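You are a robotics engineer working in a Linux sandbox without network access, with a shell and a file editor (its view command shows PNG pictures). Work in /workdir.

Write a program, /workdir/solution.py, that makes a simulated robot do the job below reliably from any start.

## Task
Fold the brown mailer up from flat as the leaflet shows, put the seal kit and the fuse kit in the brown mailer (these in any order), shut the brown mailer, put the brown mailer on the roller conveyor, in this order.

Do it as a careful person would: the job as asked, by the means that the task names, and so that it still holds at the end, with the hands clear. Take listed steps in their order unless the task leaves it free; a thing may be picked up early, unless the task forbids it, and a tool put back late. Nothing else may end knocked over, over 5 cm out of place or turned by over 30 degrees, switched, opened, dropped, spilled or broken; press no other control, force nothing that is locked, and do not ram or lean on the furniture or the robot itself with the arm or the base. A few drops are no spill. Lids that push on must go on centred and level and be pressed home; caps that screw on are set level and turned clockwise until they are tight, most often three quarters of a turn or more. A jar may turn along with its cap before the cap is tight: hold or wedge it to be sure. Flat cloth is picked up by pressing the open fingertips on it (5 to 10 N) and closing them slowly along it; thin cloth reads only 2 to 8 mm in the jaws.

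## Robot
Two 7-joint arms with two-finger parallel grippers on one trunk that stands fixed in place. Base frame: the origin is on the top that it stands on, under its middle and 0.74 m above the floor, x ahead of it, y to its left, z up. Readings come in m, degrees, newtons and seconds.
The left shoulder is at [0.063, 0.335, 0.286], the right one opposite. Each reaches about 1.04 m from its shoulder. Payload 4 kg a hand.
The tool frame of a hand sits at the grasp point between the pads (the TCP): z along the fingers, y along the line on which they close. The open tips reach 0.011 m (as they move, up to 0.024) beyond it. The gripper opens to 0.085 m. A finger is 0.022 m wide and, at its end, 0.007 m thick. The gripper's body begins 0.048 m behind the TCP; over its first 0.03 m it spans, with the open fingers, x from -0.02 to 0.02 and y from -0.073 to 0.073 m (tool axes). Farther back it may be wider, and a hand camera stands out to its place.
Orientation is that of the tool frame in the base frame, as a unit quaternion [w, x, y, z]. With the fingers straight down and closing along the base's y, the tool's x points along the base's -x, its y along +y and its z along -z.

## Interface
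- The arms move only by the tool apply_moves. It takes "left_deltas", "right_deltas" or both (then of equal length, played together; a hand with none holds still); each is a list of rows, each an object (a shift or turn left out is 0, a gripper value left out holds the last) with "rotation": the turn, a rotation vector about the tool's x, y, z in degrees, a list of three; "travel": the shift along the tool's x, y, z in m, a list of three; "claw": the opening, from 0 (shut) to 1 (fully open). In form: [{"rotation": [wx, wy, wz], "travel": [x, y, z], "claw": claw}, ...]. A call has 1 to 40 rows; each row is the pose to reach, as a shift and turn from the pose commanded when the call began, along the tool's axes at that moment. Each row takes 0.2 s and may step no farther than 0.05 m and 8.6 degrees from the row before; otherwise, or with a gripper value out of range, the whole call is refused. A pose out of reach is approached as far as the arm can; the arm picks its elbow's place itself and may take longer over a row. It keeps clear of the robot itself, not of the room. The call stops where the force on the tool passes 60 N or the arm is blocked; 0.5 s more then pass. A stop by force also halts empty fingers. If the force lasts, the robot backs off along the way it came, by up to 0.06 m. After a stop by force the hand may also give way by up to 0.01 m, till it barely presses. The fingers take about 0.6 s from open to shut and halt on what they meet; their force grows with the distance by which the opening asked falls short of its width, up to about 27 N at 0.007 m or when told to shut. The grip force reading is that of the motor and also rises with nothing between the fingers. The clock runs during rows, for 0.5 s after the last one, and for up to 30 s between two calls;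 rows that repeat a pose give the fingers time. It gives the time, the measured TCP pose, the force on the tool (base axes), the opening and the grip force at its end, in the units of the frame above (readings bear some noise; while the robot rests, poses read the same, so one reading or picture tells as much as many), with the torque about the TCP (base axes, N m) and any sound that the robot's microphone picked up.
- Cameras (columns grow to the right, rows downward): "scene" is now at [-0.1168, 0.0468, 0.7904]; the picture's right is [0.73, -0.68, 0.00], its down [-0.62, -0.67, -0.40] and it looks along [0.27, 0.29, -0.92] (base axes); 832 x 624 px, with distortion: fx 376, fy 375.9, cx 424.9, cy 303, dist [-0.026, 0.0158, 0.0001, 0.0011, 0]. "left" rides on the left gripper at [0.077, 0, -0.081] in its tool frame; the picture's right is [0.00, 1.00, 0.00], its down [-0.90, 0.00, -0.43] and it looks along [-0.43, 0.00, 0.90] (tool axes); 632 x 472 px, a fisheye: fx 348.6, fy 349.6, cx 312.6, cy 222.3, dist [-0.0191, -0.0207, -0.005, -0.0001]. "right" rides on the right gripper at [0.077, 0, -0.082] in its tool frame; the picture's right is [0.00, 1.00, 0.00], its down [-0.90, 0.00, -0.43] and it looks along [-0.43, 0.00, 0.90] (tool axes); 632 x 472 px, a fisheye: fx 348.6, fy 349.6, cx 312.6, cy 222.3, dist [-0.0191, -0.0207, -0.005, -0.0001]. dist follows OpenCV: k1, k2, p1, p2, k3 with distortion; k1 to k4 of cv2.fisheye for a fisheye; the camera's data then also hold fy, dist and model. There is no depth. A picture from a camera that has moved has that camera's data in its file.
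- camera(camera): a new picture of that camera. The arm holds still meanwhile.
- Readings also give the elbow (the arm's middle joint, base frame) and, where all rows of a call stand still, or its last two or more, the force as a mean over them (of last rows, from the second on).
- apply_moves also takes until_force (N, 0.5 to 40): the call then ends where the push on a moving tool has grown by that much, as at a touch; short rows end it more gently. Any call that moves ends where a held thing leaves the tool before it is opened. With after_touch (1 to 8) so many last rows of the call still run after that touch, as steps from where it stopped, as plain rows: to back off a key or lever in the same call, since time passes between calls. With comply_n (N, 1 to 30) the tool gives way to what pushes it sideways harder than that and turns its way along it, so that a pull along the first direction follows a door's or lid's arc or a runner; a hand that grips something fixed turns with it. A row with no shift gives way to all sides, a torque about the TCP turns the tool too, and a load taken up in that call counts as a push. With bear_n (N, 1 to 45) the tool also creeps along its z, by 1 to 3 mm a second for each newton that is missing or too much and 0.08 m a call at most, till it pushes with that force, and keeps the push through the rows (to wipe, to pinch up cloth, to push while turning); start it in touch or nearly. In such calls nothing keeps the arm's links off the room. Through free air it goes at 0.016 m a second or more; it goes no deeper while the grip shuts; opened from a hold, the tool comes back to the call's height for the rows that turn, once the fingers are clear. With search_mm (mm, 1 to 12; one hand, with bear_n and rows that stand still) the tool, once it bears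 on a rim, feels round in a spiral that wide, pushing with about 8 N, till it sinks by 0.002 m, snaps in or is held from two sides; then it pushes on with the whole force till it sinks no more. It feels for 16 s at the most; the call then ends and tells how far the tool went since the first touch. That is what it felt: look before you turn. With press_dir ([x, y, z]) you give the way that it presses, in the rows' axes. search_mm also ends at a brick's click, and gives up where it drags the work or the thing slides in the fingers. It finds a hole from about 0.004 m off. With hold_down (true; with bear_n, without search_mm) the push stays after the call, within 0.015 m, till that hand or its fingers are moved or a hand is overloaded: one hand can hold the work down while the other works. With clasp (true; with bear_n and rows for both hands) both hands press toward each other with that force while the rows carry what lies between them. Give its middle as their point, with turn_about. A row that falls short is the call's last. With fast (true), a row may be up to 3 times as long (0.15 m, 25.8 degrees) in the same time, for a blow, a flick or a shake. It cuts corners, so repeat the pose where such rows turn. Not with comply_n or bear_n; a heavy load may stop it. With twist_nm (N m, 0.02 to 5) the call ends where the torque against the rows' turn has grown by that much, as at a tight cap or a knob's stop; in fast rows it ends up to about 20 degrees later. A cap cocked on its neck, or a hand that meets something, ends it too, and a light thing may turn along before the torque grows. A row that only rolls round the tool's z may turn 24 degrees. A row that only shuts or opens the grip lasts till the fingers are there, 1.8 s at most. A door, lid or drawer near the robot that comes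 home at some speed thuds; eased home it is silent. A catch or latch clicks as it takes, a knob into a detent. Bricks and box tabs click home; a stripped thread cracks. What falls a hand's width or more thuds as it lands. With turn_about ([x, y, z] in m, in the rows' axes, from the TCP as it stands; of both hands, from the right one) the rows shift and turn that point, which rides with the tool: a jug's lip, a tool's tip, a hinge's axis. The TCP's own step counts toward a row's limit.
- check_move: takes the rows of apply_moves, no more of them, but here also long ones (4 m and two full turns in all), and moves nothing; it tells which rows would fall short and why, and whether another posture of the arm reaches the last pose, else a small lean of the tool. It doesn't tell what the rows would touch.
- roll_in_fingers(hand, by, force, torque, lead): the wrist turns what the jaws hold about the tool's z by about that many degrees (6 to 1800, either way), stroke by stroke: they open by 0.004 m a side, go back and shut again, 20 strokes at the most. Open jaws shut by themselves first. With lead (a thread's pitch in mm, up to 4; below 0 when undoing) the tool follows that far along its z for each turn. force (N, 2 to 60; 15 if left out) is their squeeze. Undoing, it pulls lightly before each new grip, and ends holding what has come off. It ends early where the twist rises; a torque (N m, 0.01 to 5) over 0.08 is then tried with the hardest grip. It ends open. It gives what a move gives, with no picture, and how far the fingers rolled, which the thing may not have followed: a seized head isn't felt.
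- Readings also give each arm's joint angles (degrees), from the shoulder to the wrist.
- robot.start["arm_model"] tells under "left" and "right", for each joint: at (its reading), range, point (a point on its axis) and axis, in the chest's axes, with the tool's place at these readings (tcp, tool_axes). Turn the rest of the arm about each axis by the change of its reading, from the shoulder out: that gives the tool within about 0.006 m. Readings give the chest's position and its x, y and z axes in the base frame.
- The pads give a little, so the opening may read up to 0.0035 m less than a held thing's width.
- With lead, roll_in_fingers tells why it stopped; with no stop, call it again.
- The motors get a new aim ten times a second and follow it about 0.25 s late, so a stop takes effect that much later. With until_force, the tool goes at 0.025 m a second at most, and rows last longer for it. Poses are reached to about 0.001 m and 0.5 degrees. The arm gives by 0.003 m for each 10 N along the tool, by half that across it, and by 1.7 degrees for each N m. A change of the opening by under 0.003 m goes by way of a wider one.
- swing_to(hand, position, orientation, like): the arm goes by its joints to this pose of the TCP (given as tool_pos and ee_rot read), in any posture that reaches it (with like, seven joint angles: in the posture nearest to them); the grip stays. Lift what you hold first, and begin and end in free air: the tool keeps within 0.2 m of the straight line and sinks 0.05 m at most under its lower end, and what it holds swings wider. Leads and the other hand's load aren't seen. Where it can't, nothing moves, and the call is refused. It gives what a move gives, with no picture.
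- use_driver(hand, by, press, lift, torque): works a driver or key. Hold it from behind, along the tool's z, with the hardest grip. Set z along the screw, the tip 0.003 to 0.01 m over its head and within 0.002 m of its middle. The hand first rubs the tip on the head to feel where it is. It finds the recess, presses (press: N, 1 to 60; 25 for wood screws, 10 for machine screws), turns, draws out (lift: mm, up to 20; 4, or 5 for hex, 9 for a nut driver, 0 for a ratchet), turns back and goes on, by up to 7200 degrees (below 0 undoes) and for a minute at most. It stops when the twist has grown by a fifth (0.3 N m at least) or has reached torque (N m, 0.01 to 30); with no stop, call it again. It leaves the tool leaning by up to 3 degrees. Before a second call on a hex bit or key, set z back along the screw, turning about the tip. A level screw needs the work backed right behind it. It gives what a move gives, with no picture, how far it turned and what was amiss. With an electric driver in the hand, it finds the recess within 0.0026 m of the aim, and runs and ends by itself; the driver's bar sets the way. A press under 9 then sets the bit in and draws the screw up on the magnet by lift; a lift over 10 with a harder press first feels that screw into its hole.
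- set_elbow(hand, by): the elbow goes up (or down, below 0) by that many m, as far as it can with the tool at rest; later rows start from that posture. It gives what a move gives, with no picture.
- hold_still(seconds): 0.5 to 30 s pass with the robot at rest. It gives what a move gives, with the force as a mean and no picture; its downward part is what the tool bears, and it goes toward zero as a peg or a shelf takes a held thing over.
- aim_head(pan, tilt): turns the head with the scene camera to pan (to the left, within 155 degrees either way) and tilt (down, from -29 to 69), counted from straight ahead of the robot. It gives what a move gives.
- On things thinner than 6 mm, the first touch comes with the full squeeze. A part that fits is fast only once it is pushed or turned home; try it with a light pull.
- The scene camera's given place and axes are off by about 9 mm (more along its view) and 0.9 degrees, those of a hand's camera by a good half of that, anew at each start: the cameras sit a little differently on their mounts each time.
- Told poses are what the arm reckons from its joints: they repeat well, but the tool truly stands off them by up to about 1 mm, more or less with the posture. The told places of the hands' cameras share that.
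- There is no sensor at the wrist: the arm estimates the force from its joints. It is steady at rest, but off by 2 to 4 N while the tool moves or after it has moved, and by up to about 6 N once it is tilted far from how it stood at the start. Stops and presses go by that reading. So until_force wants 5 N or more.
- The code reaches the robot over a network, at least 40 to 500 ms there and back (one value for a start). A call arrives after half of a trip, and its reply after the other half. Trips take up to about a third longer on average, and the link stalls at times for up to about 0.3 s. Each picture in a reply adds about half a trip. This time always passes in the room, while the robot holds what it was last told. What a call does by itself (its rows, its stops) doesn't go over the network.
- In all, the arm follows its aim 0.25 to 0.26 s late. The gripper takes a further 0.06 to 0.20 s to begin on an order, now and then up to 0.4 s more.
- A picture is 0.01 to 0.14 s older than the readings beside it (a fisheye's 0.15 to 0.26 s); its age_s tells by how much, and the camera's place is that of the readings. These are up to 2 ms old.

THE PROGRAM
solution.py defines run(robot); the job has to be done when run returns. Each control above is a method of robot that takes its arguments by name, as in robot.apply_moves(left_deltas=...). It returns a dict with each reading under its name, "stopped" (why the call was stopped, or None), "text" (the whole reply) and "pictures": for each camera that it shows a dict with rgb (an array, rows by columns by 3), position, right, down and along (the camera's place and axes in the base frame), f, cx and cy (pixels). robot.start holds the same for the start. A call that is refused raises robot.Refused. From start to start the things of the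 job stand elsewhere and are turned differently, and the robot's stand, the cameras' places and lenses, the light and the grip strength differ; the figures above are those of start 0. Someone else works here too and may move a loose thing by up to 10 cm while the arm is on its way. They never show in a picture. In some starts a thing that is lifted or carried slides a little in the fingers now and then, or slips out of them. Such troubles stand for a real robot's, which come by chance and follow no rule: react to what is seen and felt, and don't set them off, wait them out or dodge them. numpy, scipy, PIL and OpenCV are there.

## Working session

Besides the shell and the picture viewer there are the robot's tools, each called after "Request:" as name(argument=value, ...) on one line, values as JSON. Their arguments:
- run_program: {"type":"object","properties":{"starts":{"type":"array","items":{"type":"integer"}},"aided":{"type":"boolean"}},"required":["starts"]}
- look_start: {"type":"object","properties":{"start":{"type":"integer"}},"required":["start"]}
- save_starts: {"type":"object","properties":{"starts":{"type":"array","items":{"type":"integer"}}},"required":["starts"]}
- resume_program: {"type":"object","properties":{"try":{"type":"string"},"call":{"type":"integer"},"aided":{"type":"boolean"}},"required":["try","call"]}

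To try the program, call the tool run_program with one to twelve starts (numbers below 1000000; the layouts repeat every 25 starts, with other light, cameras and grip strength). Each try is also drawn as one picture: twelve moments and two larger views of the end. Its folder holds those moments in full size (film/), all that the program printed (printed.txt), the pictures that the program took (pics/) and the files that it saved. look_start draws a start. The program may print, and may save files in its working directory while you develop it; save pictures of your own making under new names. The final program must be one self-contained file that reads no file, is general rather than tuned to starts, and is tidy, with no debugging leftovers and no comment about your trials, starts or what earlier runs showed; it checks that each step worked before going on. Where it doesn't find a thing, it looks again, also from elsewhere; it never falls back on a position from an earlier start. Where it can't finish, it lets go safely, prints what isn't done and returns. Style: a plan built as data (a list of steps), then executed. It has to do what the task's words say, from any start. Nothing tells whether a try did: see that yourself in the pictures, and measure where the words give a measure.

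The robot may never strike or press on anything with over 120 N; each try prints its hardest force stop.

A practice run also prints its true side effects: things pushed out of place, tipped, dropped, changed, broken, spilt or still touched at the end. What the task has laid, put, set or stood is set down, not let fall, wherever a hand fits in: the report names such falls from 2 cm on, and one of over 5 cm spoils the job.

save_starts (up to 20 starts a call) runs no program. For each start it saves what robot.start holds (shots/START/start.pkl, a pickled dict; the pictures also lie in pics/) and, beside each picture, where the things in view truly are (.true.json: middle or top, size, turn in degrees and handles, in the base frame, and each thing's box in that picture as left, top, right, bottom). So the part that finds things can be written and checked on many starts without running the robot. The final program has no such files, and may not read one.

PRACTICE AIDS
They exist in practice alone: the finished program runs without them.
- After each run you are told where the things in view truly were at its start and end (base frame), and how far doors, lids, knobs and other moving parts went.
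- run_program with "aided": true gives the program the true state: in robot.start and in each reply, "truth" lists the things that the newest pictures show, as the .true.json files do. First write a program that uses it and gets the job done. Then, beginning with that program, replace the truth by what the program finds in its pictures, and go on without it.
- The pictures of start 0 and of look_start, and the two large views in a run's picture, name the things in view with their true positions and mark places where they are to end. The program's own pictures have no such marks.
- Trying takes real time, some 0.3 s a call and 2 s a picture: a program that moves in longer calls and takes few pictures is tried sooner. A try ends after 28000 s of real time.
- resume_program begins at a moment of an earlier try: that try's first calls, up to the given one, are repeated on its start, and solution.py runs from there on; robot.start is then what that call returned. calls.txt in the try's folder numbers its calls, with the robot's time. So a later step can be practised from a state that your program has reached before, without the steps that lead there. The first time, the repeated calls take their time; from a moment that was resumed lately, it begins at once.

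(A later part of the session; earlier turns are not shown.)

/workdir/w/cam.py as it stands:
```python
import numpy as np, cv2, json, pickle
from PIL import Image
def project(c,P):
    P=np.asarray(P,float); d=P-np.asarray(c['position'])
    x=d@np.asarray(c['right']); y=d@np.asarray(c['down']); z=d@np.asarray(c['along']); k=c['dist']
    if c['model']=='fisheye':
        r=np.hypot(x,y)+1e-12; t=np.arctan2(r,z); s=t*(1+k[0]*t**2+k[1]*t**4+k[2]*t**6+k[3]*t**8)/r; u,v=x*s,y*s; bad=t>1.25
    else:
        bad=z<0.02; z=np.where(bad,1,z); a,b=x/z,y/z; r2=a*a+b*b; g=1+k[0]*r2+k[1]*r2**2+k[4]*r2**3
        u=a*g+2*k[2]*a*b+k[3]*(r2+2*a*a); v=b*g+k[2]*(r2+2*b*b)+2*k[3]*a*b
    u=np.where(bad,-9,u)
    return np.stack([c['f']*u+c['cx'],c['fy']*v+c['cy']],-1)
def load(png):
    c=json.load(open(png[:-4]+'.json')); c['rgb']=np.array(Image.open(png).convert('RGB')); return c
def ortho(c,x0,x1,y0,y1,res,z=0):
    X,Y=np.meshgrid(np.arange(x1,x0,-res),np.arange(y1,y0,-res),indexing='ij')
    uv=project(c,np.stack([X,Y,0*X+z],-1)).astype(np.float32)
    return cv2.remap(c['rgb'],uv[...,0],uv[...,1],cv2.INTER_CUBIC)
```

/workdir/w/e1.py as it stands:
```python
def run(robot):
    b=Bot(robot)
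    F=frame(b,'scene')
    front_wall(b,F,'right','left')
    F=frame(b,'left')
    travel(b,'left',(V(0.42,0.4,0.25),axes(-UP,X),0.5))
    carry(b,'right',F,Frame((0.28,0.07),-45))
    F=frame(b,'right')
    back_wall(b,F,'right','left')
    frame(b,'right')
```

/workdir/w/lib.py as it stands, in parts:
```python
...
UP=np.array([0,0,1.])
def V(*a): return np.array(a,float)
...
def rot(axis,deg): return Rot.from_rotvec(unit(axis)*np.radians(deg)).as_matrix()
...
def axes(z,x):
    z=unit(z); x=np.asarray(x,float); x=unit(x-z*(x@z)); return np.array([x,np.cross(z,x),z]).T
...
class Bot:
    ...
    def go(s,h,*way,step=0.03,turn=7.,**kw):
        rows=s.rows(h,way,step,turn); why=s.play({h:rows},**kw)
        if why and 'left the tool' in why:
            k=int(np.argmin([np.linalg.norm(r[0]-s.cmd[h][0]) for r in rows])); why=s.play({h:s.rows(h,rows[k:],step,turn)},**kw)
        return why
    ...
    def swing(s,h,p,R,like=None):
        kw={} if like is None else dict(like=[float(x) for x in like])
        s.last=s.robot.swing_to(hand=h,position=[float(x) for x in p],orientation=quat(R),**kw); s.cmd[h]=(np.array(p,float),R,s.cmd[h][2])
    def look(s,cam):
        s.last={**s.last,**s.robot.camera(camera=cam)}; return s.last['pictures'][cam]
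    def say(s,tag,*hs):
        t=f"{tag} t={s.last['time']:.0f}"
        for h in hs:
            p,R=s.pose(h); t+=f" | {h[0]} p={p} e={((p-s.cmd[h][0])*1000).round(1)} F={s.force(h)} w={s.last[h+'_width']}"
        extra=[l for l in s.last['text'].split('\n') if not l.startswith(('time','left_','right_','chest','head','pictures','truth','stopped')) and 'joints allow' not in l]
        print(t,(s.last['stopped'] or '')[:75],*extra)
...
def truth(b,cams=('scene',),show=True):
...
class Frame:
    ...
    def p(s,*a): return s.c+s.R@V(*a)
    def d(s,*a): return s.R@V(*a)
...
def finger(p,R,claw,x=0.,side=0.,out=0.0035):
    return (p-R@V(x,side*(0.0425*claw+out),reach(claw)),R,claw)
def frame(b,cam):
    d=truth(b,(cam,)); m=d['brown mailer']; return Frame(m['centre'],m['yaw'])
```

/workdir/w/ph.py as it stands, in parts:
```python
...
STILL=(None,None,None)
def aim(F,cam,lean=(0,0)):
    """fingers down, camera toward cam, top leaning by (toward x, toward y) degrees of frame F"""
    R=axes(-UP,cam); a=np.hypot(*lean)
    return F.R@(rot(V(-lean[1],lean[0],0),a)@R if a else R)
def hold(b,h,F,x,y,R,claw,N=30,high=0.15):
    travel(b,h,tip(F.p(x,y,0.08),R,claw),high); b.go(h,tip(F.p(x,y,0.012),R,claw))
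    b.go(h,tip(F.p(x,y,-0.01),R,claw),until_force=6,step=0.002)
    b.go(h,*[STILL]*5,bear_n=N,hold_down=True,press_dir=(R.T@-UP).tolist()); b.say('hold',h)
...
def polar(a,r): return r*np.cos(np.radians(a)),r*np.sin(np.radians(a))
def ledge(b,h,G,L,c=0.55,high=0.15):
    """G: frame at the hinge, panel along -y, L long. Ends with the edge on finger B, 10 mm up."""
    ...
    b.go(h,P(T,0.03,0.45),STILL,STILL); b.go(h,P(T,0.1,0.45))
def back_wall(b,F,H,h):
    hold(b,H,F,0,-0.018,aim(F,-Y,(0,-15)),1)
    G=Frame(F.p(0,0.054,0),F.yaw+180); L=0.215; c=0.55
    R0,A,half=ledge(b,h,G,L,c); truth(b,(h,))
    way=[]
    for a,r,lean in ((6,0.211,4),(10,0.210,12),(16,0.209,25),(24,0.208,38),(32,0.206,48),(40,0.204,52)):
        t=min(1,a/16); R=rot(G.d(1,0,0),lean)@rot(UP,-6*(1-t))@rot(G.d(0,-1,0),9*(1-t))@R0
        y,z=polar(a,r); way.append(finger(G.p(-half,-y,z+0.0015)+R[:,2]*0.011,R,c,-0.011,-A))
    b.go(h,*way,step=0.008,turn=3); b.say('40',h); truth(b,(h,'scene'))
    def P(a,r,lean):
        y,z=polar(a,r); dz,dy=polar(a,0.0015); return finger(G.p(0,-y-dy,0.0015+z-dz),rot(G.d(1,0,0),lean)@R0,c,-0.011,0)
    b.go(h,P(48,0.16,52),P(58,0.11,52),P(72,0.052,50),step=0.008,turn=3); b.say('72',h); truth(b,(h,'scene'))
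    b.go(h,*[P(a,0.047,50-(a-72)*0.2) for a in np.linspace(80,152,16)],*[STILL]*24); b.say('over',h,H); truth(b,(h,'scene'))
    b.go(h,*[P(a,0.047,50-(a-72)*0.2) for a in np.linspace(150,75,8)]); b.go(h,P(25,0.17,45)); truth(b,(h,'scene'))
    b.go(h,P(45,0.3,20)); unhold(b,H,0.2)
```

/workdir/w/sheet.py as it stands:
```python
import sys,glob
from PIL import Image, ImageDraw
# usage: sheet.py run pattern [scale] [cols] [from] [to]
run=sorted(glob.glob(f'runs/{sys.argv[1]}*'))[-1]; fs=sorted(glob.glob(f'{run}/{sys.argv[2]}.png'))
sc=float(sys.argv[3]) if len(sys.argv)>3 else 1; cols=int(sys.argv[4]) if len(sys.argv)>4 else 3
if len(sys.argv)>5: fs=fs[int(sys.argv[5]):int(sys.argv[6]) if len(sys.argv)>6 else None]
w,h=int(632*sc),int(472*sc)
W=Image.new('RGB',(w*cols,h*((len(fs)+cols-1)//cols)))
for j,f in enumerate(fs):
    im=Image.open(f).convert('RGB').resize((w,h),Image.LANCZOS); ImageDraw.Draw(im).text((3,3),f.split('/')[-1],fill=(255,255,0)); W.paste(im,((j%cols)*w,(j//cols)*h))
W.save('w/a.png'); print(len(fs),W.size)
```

View /workdir/w/leaf.png

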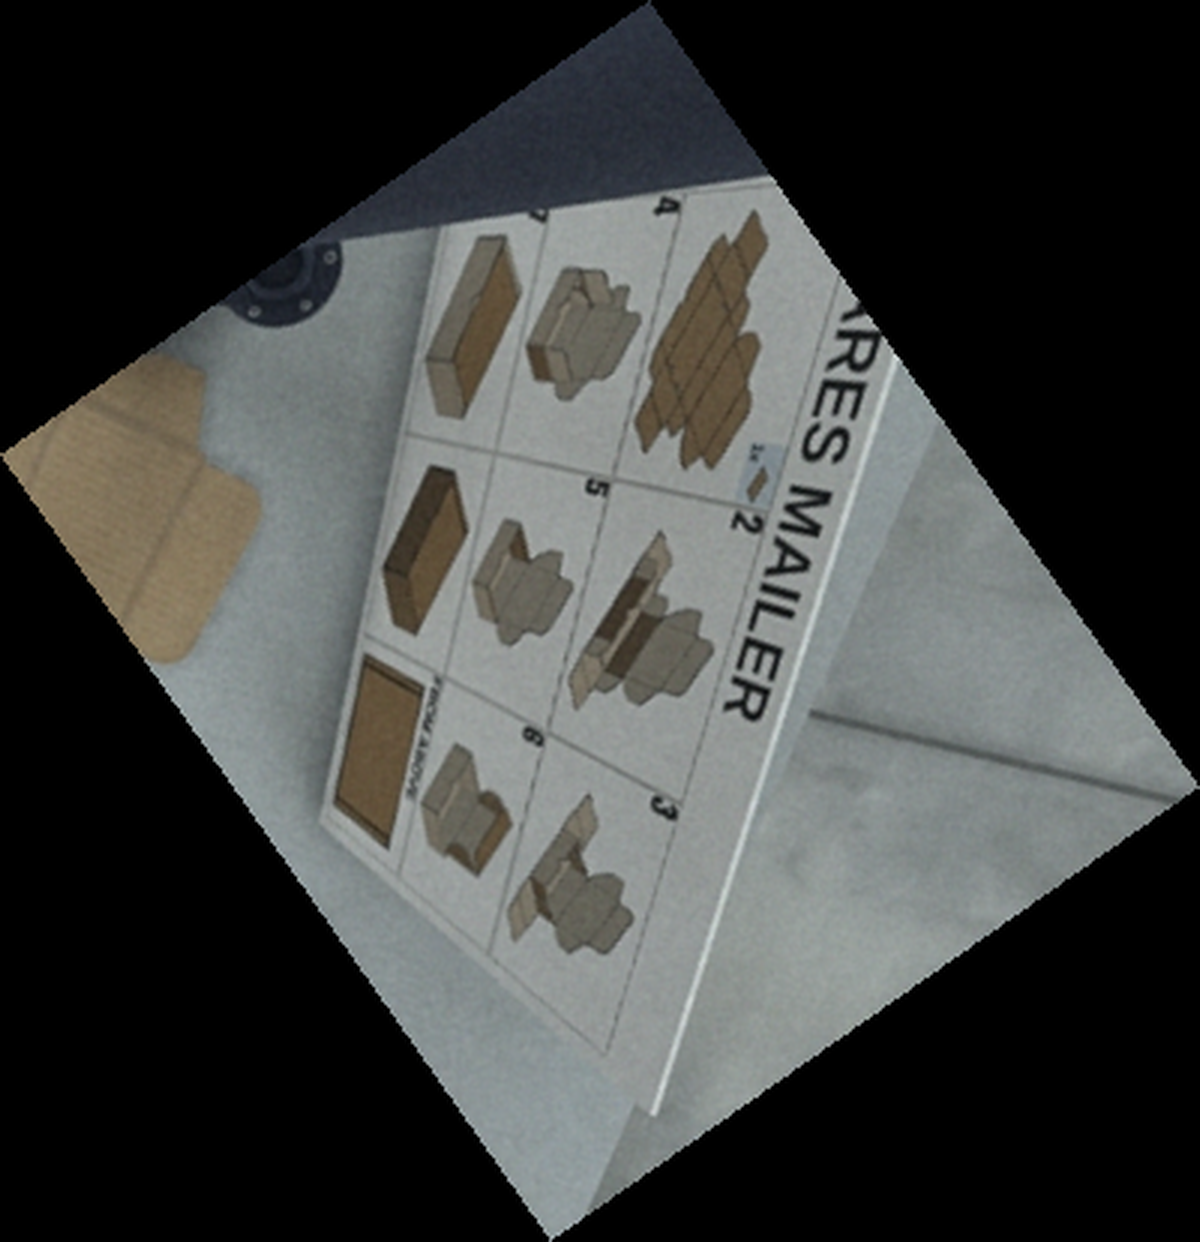

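View /workdir/runs/012_start22/film.png

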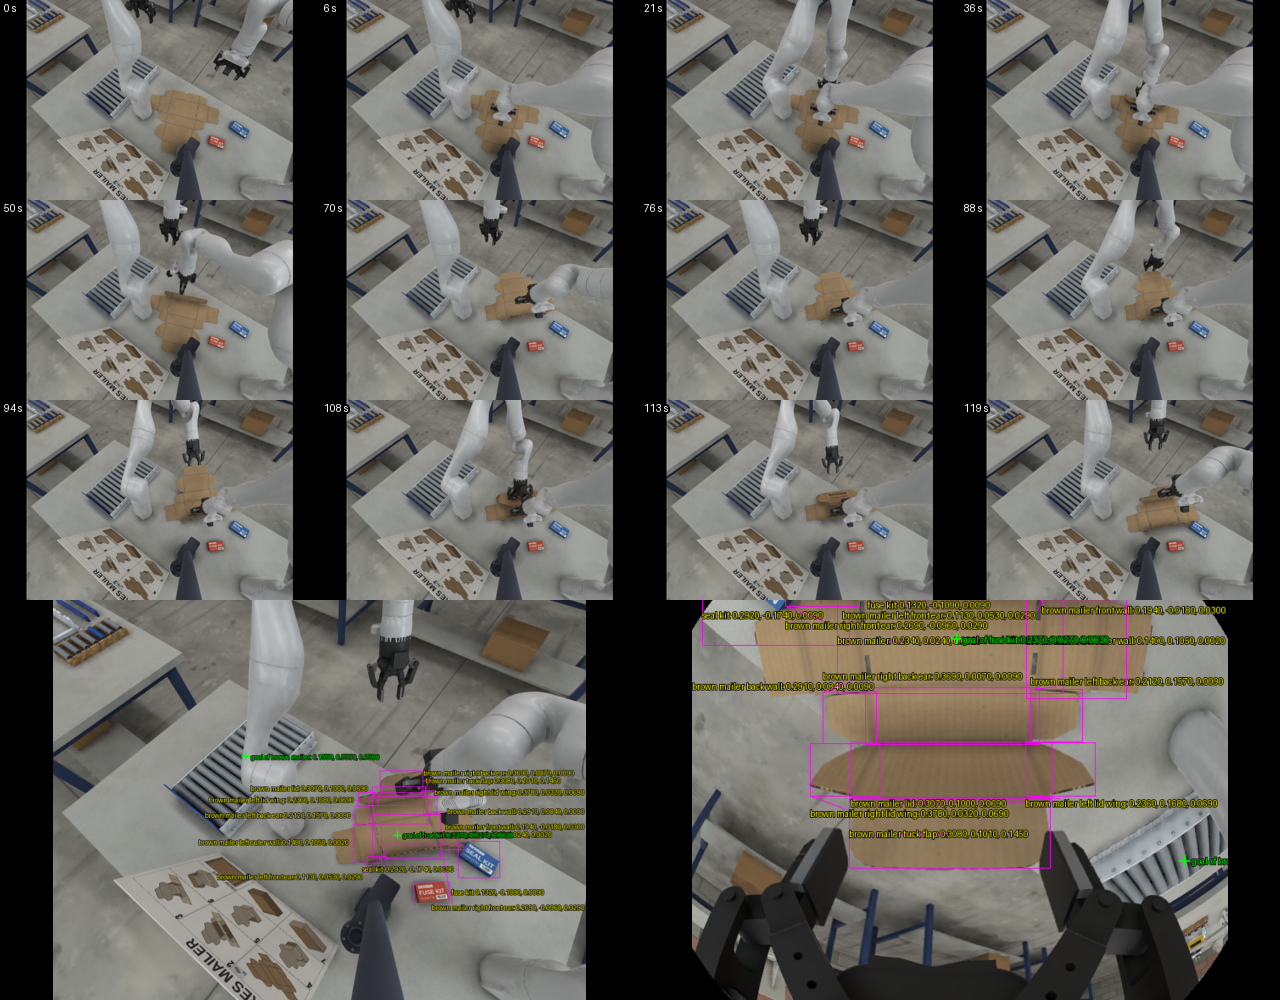

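```bash
cd /workdir; cat runs/012_start22/calls.txt | cut -c1-110 | tail -32; ls runs/012_start22/pics | grep png | tr '\n' ' '; python3 w/sheet.py 012 'pics/*' 0.75 3 9
```

```text
32 61.2 s camera
33 69.9 s apply_moves
34 70.9 s apply_moves
35 72.2 s apply_moves
36 74.0 s apply_moves
37 75.5 s apply_moves
38 78.8 s apply_moves
39 80.0 s apply_moves
40 80.9 s apply_moves
41 81.9 s apply_moves
42 83.5 s apply_moves
43 85.3 s apply_moves
44 88.5 s apply_moves
45 88.5 s camera
46 93.8 s apply_moves
47 93.9 s camera
48 94.0 s camera
49 98.7 s apply_moves
50 98.7 s camera
51 98.9 s camera
52 107.5 s apply_moves
53 107.6 s camera
54 107.7 s camera
55 110.5 s apply_moves
56 111.5 s apply_moves
57 113.4 s apply_moves
58 113.5 s camera
59 113.6 s camera
60 115.5 s apply_moves
61 116.5 s apply_moves
62 118.6 s apply_moves
63 118.7 s camera
000_left.png 000_right.png 000_scene.png 001_scene.png 016_left.png 019_left.png 022_left.png 025_left.png 030_left.png 040_right.png 057_left.png 060_left.png 061_scene.png 063_left.png 064_scene.png 067_left.png 068_scene.png 073_left.png 074_scene.png 078_right.png 11 (1422, 1416)
```

View /workdir/w/a.png

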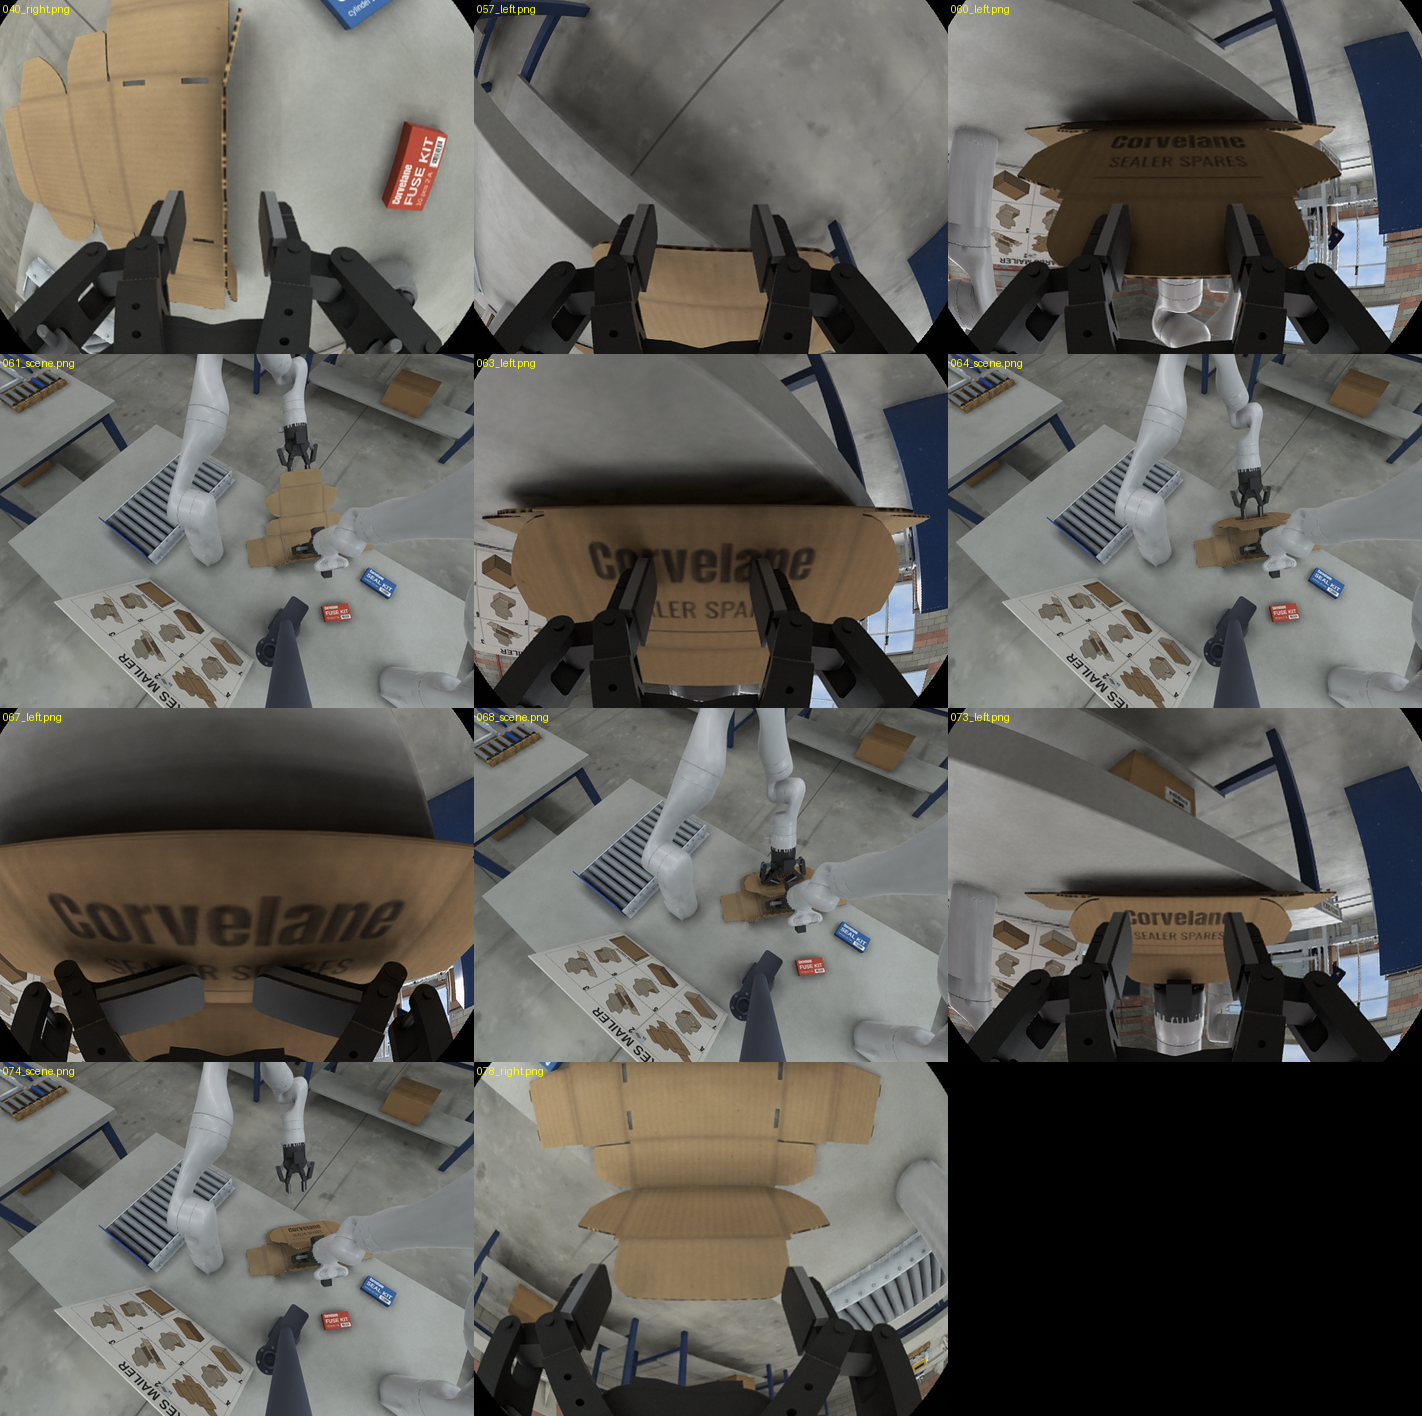

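```bash
cd /workdir
python3 - <<'E'
s=open('w/ph.py').read()
i=s.index('def back_wall')
s=s[:i]+'''def chain(lengths,angles):
    a=np.cumsum(angles); return sum(l*V(*polar(t,1)) for l,t in zip(lengths,a)),a[-1]
def back_wall(b,F,H,h,held=False):
    if not held: hold(b,H,F,0,-0.018,aim(F,-Y,(0,-15)),1)
    G=Frame(F.p(0,0.054,0),F.yaw+180); L=0.215; c=0.55
    R0,A,half=ledge(b,h,G,L,c)
    def Q(B,e):
        (y,z),a=chain((0.0585,0.1048,0.052),(B,max(0.42*B,0.55*B-4),0.12*B)); t=min(1,a/16); lean=min(a*1.2,35)
        R=rot(G.d(1,0,0),lean)@rot(UP,-6*(1-t))@rot(G.d(0,-1,0),9*(1-t))@R0
        u=R[:,2] if a<90-lean else -G.d(0,*(V(*polar(a,1))*V(-1,1)))
        return finger(G.p(-half,-y+0.003*(1-t),z+0.0015)+u*e,R,c,-0.011,-A)
    b.go(h,*[Q(B,0.011+0.0002*B) for B in np.linspace(4,70,18)],step=0.02,turn=3); b.say('up',h); truth(b,(h,'scene'))
    b.go(h,*[Q(B,0.02) for B in np.linspace(65,25,8)],step=0.03); truth(b,(h,))
    def P(a,r,lean):
        y,z=polar(a,r); dz,dy=polar(a,0.0015); return finger(G.p(0,-y-dy,0.0015+z-dz),rot(G.d(1,0,0),lean)@R0,0,-0.011,0)
    b.go(h,P(28,0.2,48),P(28,0.1,48),P(28,0.046,48),step=0.015); b.say('in',h); truth(b,(h,))
    arc=lambda a0,a1,n:[P(a,0.046,np.interp(a,(60,150),(48,35))) for a in np.linspace(a0,a1,n)]
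    b.go(h,*arc(32,90,12)); b.say('90',h); truth(b,(h,'scene'))
    b.go(h,*arc(95,150,14),*[STILL]*24); b.say('over',h,H); truth(b,(h,'scene'))
    b.go(h,*arc(148,55,10)); b.go(h,P(35,0.15,45)); truth(b,(h,'scene'))
    b.go(h,P(45,0.3,20))
'''
open('w/ph.py','w').write(s)
open('w/e1.py','w').write('''def run(robot):
    b=Bot(robot)
    F=frame(b,'scene')
    back_wall(b,F,'right','left',True)
''')
E
w/mk
```

```text
(no output)
```

Request:
resume_program(try="012_start22", call=37, aided=true)

```text
start 22: the program ran to its end; ended at 113 s after 26 calls; force stops 1, the hardest at 60 N; side effects: mailer back is still touched; picture: runs/013_start22/film.png
truly, at the start (base frame, m): brown mailer middle [0.217, 0.152, 0.002], turned 112.0 degrees; seal kit middle [0.292, -0.174, 0.009], turned -92.0 degrees; brown mailer inside top [0.214, 0.15, 0.003], turned 112.0 degrees; fuse kit middle [0.153, -0.103, 0.009], turned -75.0 degrees; roller conveyor top [0.135, 0.575, 0.05], turned 90.0 degrees; brown mailer left front ear middle [0.334, 0.081, 0.002], turned to -0.0 degrees (shut 90.0, open 0.0); brown mailer left wall top middle [0.273, 0.012, 0.002], turned to 0.0 degrees (shut 90.0, open 0.0); brown mailer left inner wall middle [0.285, -0.018, 0.002], turned to 0.0 degrees (shut 90.0, open 0.0); brown mailer left outer wall middle [0.261, 0.042, 0.002], turned to -0.0 degrees (shut 90.0, open 0.0); brown mailer front wall middle [0.295, 0.183, 0.002], turned to 0.0 degrees (shut 90.0, open 0.0); first dispatch roller middle [0.337, 0.575, 0.038], turned to 0.0 degrees (shut 0.0, open 360.0); second dispatch roller middle [0.306, 0.575, 0.038], turned to 0.0 degrees (shut 0.0, open 360.0); third dispatch roller middle [0.275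, 0.575, 0.038], turned to 0.0 degrees (shut 0.0, open 360.0); brown mailer left back ear middle [0.181, 0.02, 0.002], turned to 0.0 degrees (shut 90.0, open 0.0); fourth dispatch roller middle [0.244, 0.575, 0.038], turned to 0.0 degrees (shut 0.0, open 360.0); fifth dispatch roller middle [0.213, 0.575, 0.038], turned to 0.0 degrees (shut 0.0, open 360.0)
truly, at the end (base frame, m): brown mailer middle [0.212, -0.007, 0.015], turned -43.0 degrees; seal kit middle [0.262, -0.214, 0.009], turned -86.0 degrees; brown mailer inside top [0.214, -0.004, 0.015], turned -43.0 degrees; fuse kit middle [0.132, -0.109, 0.009], turned -48.0 degrees; roller conveyor top [0.135, 0.575, 0.05], turned 90.0 degrees; brown mailer back wall middle [0.268, 0.052, 0.002], turned to 13.9 degrees (shut 90.0, open 0.0); brown mailer lid middle [0.32, 0.108, 0.025], turned to 27.1 degrees (shut 90.0, open 0.0); brown mailer left back ear middle [0.187, 0.126, 0.002], turned to 0.3 degrees (shut 90.0, open 0.0); brown mailer right back ear middle [0.346, -0.023, 0.002], turned to 0.2 degrees (shut 90.0, open 0.0); brown mailer left lid wing middle [0.248, 0.176, 0.026], turned to 0.2 degrees (shut 90.0, open 0.0); brown mailer front wall middle [0.178, -0.044, 0.057], turned to 81.0 degrees (shut 90.0, open 0.0); brown mailer left outer wall middle [0.126, 0.073, 0.015], turned to 1.2 degrees (shut 90.0, open 0.0); brown mailer right lid wing middle [0.392, 0.041, 0.026], turned to 0.1 degrees (shut 90.0, open 0.0); brown mailer right outer wall middle [0.298, -0.088, 0.015], turned to 1.1 degrees (shut 90.0, open 0.0); brown mailer tuck flap middle [0.368, 0.16, 0.058], turned to -7.7 degrees (shut 90.0, open 0.0); brown mailer left wall top middle [0.102, 0.096, 0.016], turned to -0.1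 degrees (shut 90.0, open 0.0)
truly, parts that move: brown mailer left front ear turns from 90 (shut) to 0 (open) degrees: -0 at the start, -26.9 to -0 on the way, -11 at the end; brown mailer left wall top turns from 90 (shut) to 0 (open) degrees: 0 at the start, -0.1 to 0 on the way, -0.1 at the end; brown mailer left inner wall turns from 90 (shut) to 0 (open) degrees: 0 at the start, 0 to 0 on the way, -0 at the end; brown mailer left outer wall turns from 90 (shut) to 0 (open) degrees: -0 at the start, -0 to 1.2 on the way, 1.2 at the end; brown mailer front wall turns from 90 (shut) to 0 (open) degrees: 0 at the start, 0 to 146.1 on the way, 81 at the end; first dispatch roller turns from 0 (shut) to 360 (open) degrees: 0 at the start, 0 to 0 on the way, 0 at the end; second dispatch roller turns from 0 (shut) to 360 (open) degrees: 0 at the start, 0 to 0 on the way, 0 at the end; third dispatch roller turns from 0 (shut) to 360 (open) degrees: 0 at the start, 0 to 0 on the way, 0 at the end
   T [0.28, 0.07, 0.002] -45.0 0 B=-0 F=82 LBe=0 LFe=-11 Lo=0 Lt=0 RBe=0 RFe=-11 Ri=-0 Ro=0 Rt=-0
touch t=84 | l p=[0.4854 0.2768 0.0186] e=[ 0.7  0.3 -0.1] F=[3.6 0.  0.9] w=0.0472 
edge t=86 | l p=[0.4801 0.2714 0.0214] e=[3.2 2.7 0.2] F=[6.9 6.1 1.1] w=0.0472 
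ledge t=89 | l p=[0.4836 0.267  0.0266] e=[2.9 3.3 0.5] F=[6.7 4.9 1.9] w=0.0468 
up t=95 | l p=[0.3213 0.1114 0.1938] e=[-0.2 -0.1 -0.4] F=[3.7 1.2 1.8] w=0.0472 
   T [0.28, 0.07, 0.002] -45.0 0 B=89 F=82 LBe=0 LFe=-11 Lw=0 Lo=0 lid=10 RBe=0 RFe=-11 Rw=0 Ro=0 tuck=3
   T [0.28, 0.07, 0.002] -45.0 0 B=38 F=82 LBe=0 LFe=-11 Lw=0 Lo=0 lid=1 RBe=0 RFe=-11 Rw=0 Ro=0 tuck=1
in t=101 | l p=[0.3756 0.1623 0.0333] e=[10.3  7.   3.5] F=[13.8 16.3 13.1] w=0.0 
   T [0.265, 0.053, 0.002] -45.0 0 B=-0 F=82 LBe=0 LFe=-11 Lw=0 Lo=1 lid=55 RBe=0 RFe=-11 Rw=0 Ro=0 tuck=-10
90 t=104 | l p=[0.3608 0.1441 0.0669] e=[24.1 17.4  9.5] F=[30.1 32.8 27.4] w=0.0 
   T [0.26, 0.048, 0.002] -45.0 0 B=31 F=82 LBe=0 LFe=-11 Lw=0 Lo=1 lid=37 RBe=0 RFe=-11 Rw=0 Ro=0 tuck=-27
over t=107 | l p=[0.3415 0.1237 0.0593] e=[0. 0. 0.] F=[3.  1.4 4.1] w=0.0 | r p=[0.2583 0.0498 0.0142] e=[-6.5 -5.5 -1.7] F=[-1.4  0.1  3.8] w=0.0874 stopped in row 10 (right hand): the force on the tool passed its limit at 6 stops so far: 1, the hardest at 60 N
   T [0.235, 0.012, 0.002] -43.0 0 B=23 F=81 LBe=0 LFe=-11 Lw=0 Lo=0 Lt=-0 lid=37 RBe=0 Rw=0 Ro=0 tuck=-4
   T [0.212, -0.007, 0.015] -43.0 14 B=14 F=81 LBe=0 LFe=-11 Lw=0 Lo=1 Lt=-0 lid=27 RBe=0 Rw=0 Ro=1 tuck=-8
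```

```bash
cd /workdir; python3 w/sheet.py 013 'pics/*' 0.75 3 3 12; ls runs/013_start22/film; cat runs/013_start22/calls.txt | tail -27 | tr '\n' ';'
```

```text
8 (1422, 1062)
00_0s.png
01_14s.png
02_28s.png
03_36s.png
04_50s.png
05_70s.png
06_76s.png
07_89s.png
08_95s.png
09_101s.png
10_107s.png
11_113s.png
37 75.5 s apply_moves;38 75.6 s camera;39 79.0 s apply_moves;40 80.1 s apply_moves;41 81.1 s apply_moves;42 82.1 s apply_moves;43 83.7 s apply_moves;44 85.5 s apply_moves;45 88.7 s apply_moves;46 95.0 s apply_moves;47 95.1 s camera;48 95.3 s camera;49 97.5 s apply_moves;50 97.6 s camera;51 100.9 s apply_moves;52 101.0 s camera;53 104.1 s apply_moves;54 104.1 s camera;55 104.3 s camera;56 106.8 s apply_moves;57 106.8 s camera;58 107.0 s camera;59 109.8 s apply_moves;60 111.4 s apply_moves;61 111.5 s camera;62 111.6 s camera;63 113.4 s apply_moves;
```

View /workdir/w/a.png

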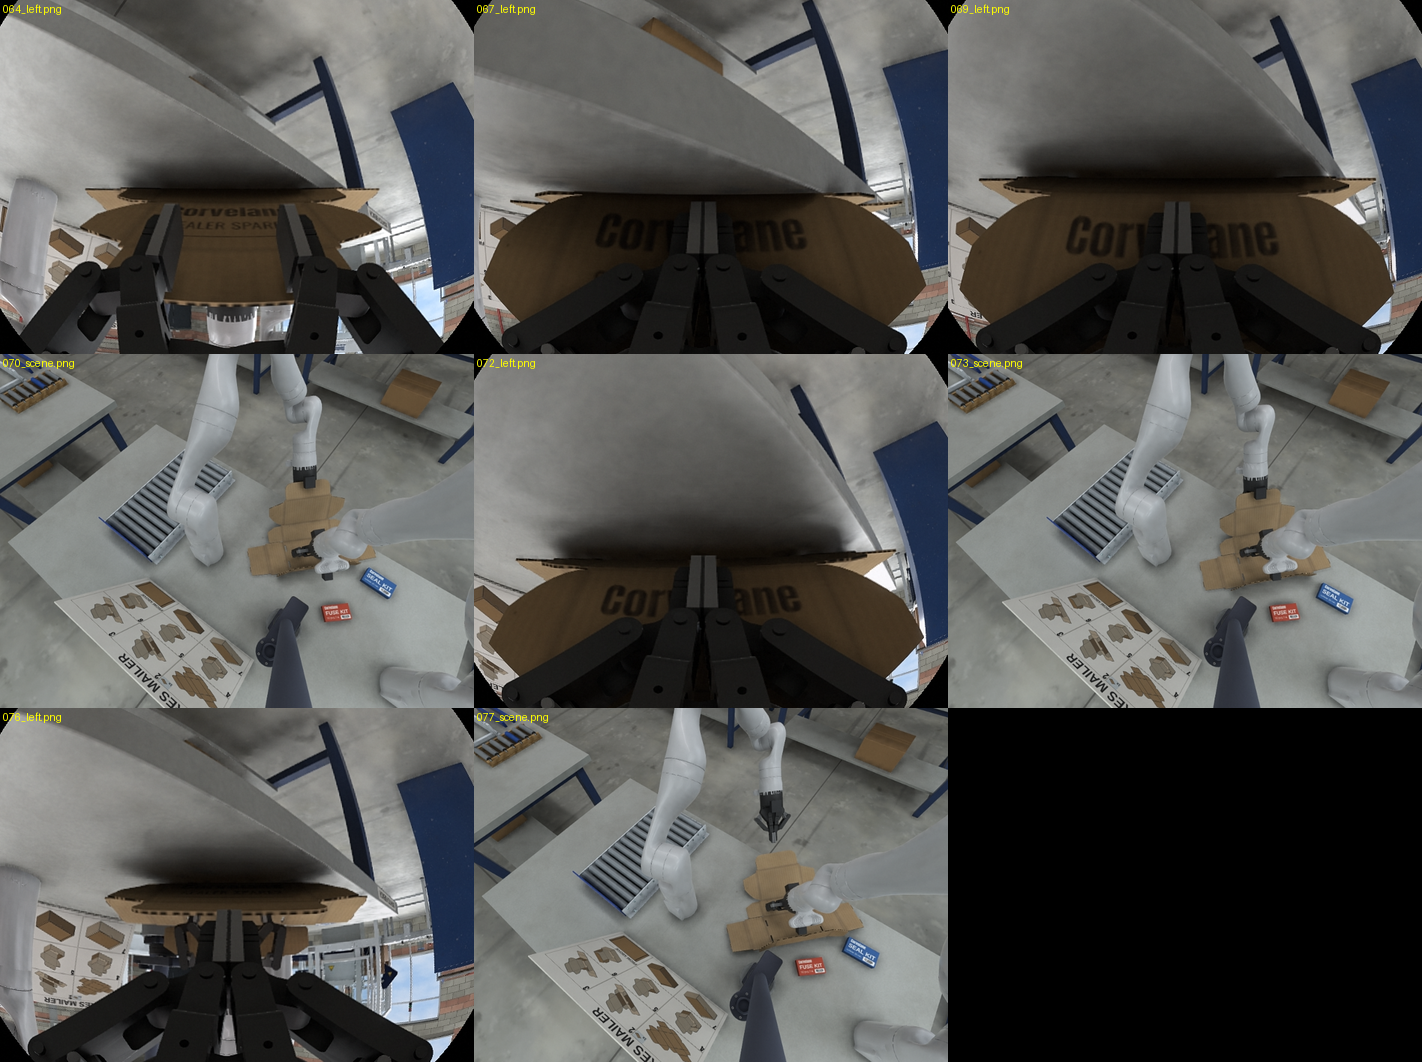

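```bash
cd /workdir; python3 - <<'E'
from PIL import Image
fs=[('runs/013_start22/pics/070_scene.png',(470,130,610,330)),('runs/013_start22/pics/073_scene.png',(470,130,610,330)),('runs/013_start22/pics/077_scene.png',(450,70,590,270)),('runs/012_start22/pics/068_scene.png',(450,170,590,370))]
W=Image.new('RGB',(420*4,600))
for i,(f,b) in enumerate(fs): W.paste(Image.open(f).convert('RGB').crop(b).resize((420,600),Image.LANCZOS).point(lambda v:int(255*(v/255)**0.7)),(420*i,0))
W.save('w/a.png')
E
```

```text
(no output)
```

View /workdir/w/a.png

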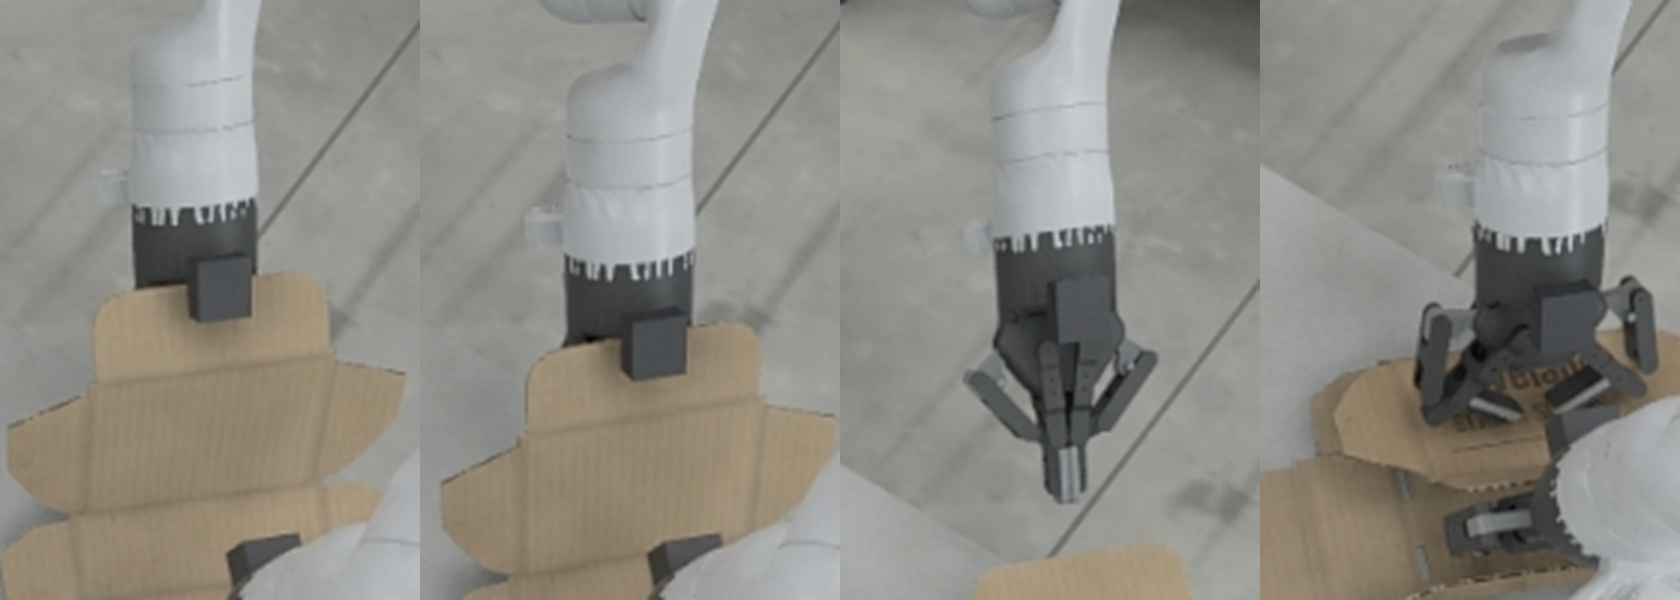

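```bash
cd /workdir; cat > w/e1.py <<'E'
def run(robot):
    b=Bot(robot)
    # the left hand looks at the right one from the side
    b.swing('right',V(0.45,-0.05,0.25),axes(-UP,X))
    b.swing('left',V(0.45,0.12,0.40),axes(V(0,-1,-0.45),UP))
    b.look('left'); b.look('scene')
    b.go('right',(None,None,0),STILL,STILL,STILL); b.look('left')
    b.go('right',(None,axes(-UP,Y),0)); b.look('left')
    b.go('right',(None,None,0.5),STILL,STILL); b.look('left')
    b.go('right',(None,None,1),STILL,STILL); b.look('left')
    b.say('r','right','left')
E
w/mk
```

```text
(no output)
```

Request:
run_program(starts=[22])

```text
start 22: the program ran to its end; ended at 28 s after 12 calls; force stops 0; side effects: none; picture: runs/014_start22/film.png
truly, at the start (base frame, m): brown mailer middle [0.217, 0.152, 0.002], turned 112.0 degrees; seal kit middle [0.292, -0.174, 0.009], turned -92.0 degrees; brown mailer inside top [0.214, 0.15, 0.003], turned 112.0 degrees; fuse kit middle [0.153, -0.103, 0.009], turned -75.0 degrees; roller conveyor top [0.135, 0.575, 0.05], turned 90.0 degrees; brown mailer left front ear middle [0.334, 0.081, 0.002], turned to -0.0 degrees (shut 90.0, open 0.0); brown mailer left wall top middle [0.273, 0.012, 0.002], turned to 0.0 degrees (shut 90.0, open 0.0); brown mailer left inner wall middle [0.285, -0.018, 0.002], turned to 0.0 degrees (shut 90.0, open 0.0); brown mailer left outer wall middle [0.261, 0.042, 0.002], turned to -0.0 degrees (shut 90.0, open 0.0); brown mailer front wall middle [0.295, 0.183, 0.002], turned to 0.0 degrees (shut 90.0, open 0.0); first dispatch roller middle [0.337, 0.575, 0.038], turned to 0.0 degrees (shut 0.0, open 360.0); second dispatch roller middle [0.306, 0.575, 0.038], turned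 to 0.0 degrees (shut 0.0, open 360.0); third dispatch roller middle [0.275, 0.575, 0.038], turned to 0.0 degrees (shut 0.0, open 360.0); brown mailer left back ear middle [0.181, 0.02, 0.002], turned to 0.0 degrees (shut 90.0, open 0.0); fourth dispatch roller middle [0.244, 0.575, 0.038], turned to 0.0 degrees (shut 0.0, open 360.0); fifth dispatch roller middle [0.213, 0.575, 0.038], turned to 0.0 degrees (shut 0.0, open 360.0)
truly, at the end (base frame, m): brown mailer middle [0.217, 0.152, 0.002], turned 112.0 degrees; seal kit middle [0.292, -0.174, 0.009], turned -92.0 degrees; brown mailer inside top [0.214, 0.15, 0.003], turned 112.0 degrees; fuse kit middle [0.153, -0.103, 0.009], turned -75.0 degrees; roller conveyor top [0.135, 0.575, 0.05], turned 90.0 degrees; brown mailer left inner wall middle [0.285, -0.018, 0.002], turned to 0.0 degrees (shut 90.0, open 0.0); brown mailer left front ear middle [0.334, 0.081, 0.002], turned to -0.0 degrees (shut 90.0, open 0.0); brown mailer left wall top middle [0.273, 0.012, 0.002], turned to 0.0 degrees (shut 90.0, open 0.0); brown mailer left outer wall middle [0.261, 0.042, 0.002], turned to -0.0 degrees (shut 90.0, open 0.0); brown mailer left back ear middle [0.181, 0.02, 0.002], turned to 0.0 degrees (shut 90.0, open 0.0); brown mailer front wall middle [0.295, 0.183, 0.002], turned to 0.0 degrees (shut 90.0, open 0.0); brown mailer left lid wing middle [0.1, -0.001, 0.002], turned to 0.0 degrees (shut 90.0, open 0.0); brown mailer back wall middle [0.14, 0.121, 0.002], turned to -0.0 degrees (shut 90.0, open 0.0)
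truly, parts that move: brown mailer left front ear turns from 90 (shut) to 0 (open) degrees: -0 at the start, -0 to -0 on the way, -0 at the end; brown mailer left wall top turns from 90 (shut) to 0 (open) degrees: 0 at the start, 0 to 0 on the way, 0 at the end; brown mailer left inner wall turns from 90 (shut) to 0 (open) degrees: 0 at the start, 0 to 0 on the way, 0 at the end; brown mailer left outer wall turns from 90 (shut) to 0 (open) degrees: -0 at the start, -0 to -0 on the way, -0 at the end; brown mailer front wall turns from 90 (shut) to 0 (open) degrees: 0 at the start, 0 to 0 on the way, 0 at the end; first dispatch roller turns from 0 (shut) to 360 (open) degrees: 0 at the start, 0 to 0 on the way, 0 at the end; second dispatch roller turns from 0 (shut) to 360 (open) degrees: 0 at the start, 0 to 0 on the way, 0 at the end; third dispatch roller turns from 0 (shut) to 360 (open) degrees: 0 at the start, 0 to 0 on the way, 0 at the end
r t=28 | r p=[ 0.4495 -0.0503  0.2495] e=[-0.5 -0.3 -0.5] F=[ 0.2  0.7 -0.5] w=0.085 | l p=[0.4502 0.1203 0.4004] e=[0.2 0.3 0.4] F=[1.  1.1 3.4] w=0.085  taken
```

```bash
cd /workdir; python3 - <<'E'
import sys,glob; sys.path.insert(0,'w')
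from cam import *
from PIL import ImageDraw
fs=sorted(glob.glob('runs/014_start22/pics/*left.png'))[1:]
print(fs)
res=0.0005
W=Image.new('RGB',(520*4,640))
for i,f in enumerate([fs[1],fs[2],fs[3],fs[4]]):
    c=load(f)
    Z,Xx=np.meshgrid(np.arange(0.28,-0.04,-res),np.arange(-0.13,0.13,res),indexing='ij')
    uv=project(c,np.stack([0.4495+Xx,0*Z-0.0503,0.2495+Z],-1)).astype(np.float32)
    im=Image.fromarray(cv2.remap(c['rgb'],uv[...,0],uv[...,1],cv2.INTER_CUBIC)).point(lambda v:int(255*(v/255)**0.6)); d=ImageDraw.Draw(im)
    for x in np.arange(-0.12,0.121,0.02):
        u=(x+0.13)/res; d.line([(u,0),(u,640)],fill=(255,255,0) if abs(x)<1e-6 else (90,120,200),width=1); d.text((u+2,2),f'{x*1000:.0f}',fill=(255,0,0))
    for z in np.arange(-0.02,0.27,0.02):
        v=(0.28-z)/res; d.line([(0,v),(520,v)],fill=(255,255,0) if abs(z)<1e-6 else (90,120,200),width=1); d.text((2,v),f'{z*1000:.0f}',fill=(255,0,0))
    W.paste(im,(520*i,0))
W.save('w/a.png')
E
```

```text
['runs/014_start22/pics/005_left.png', 'runs/014_start22/pics/008_left.png', 'runs/014_start22/pics/011_left.png', 'runs/014_start22/pics/013_left.png', 'runs/014_start22/pics/015_left.png']
```

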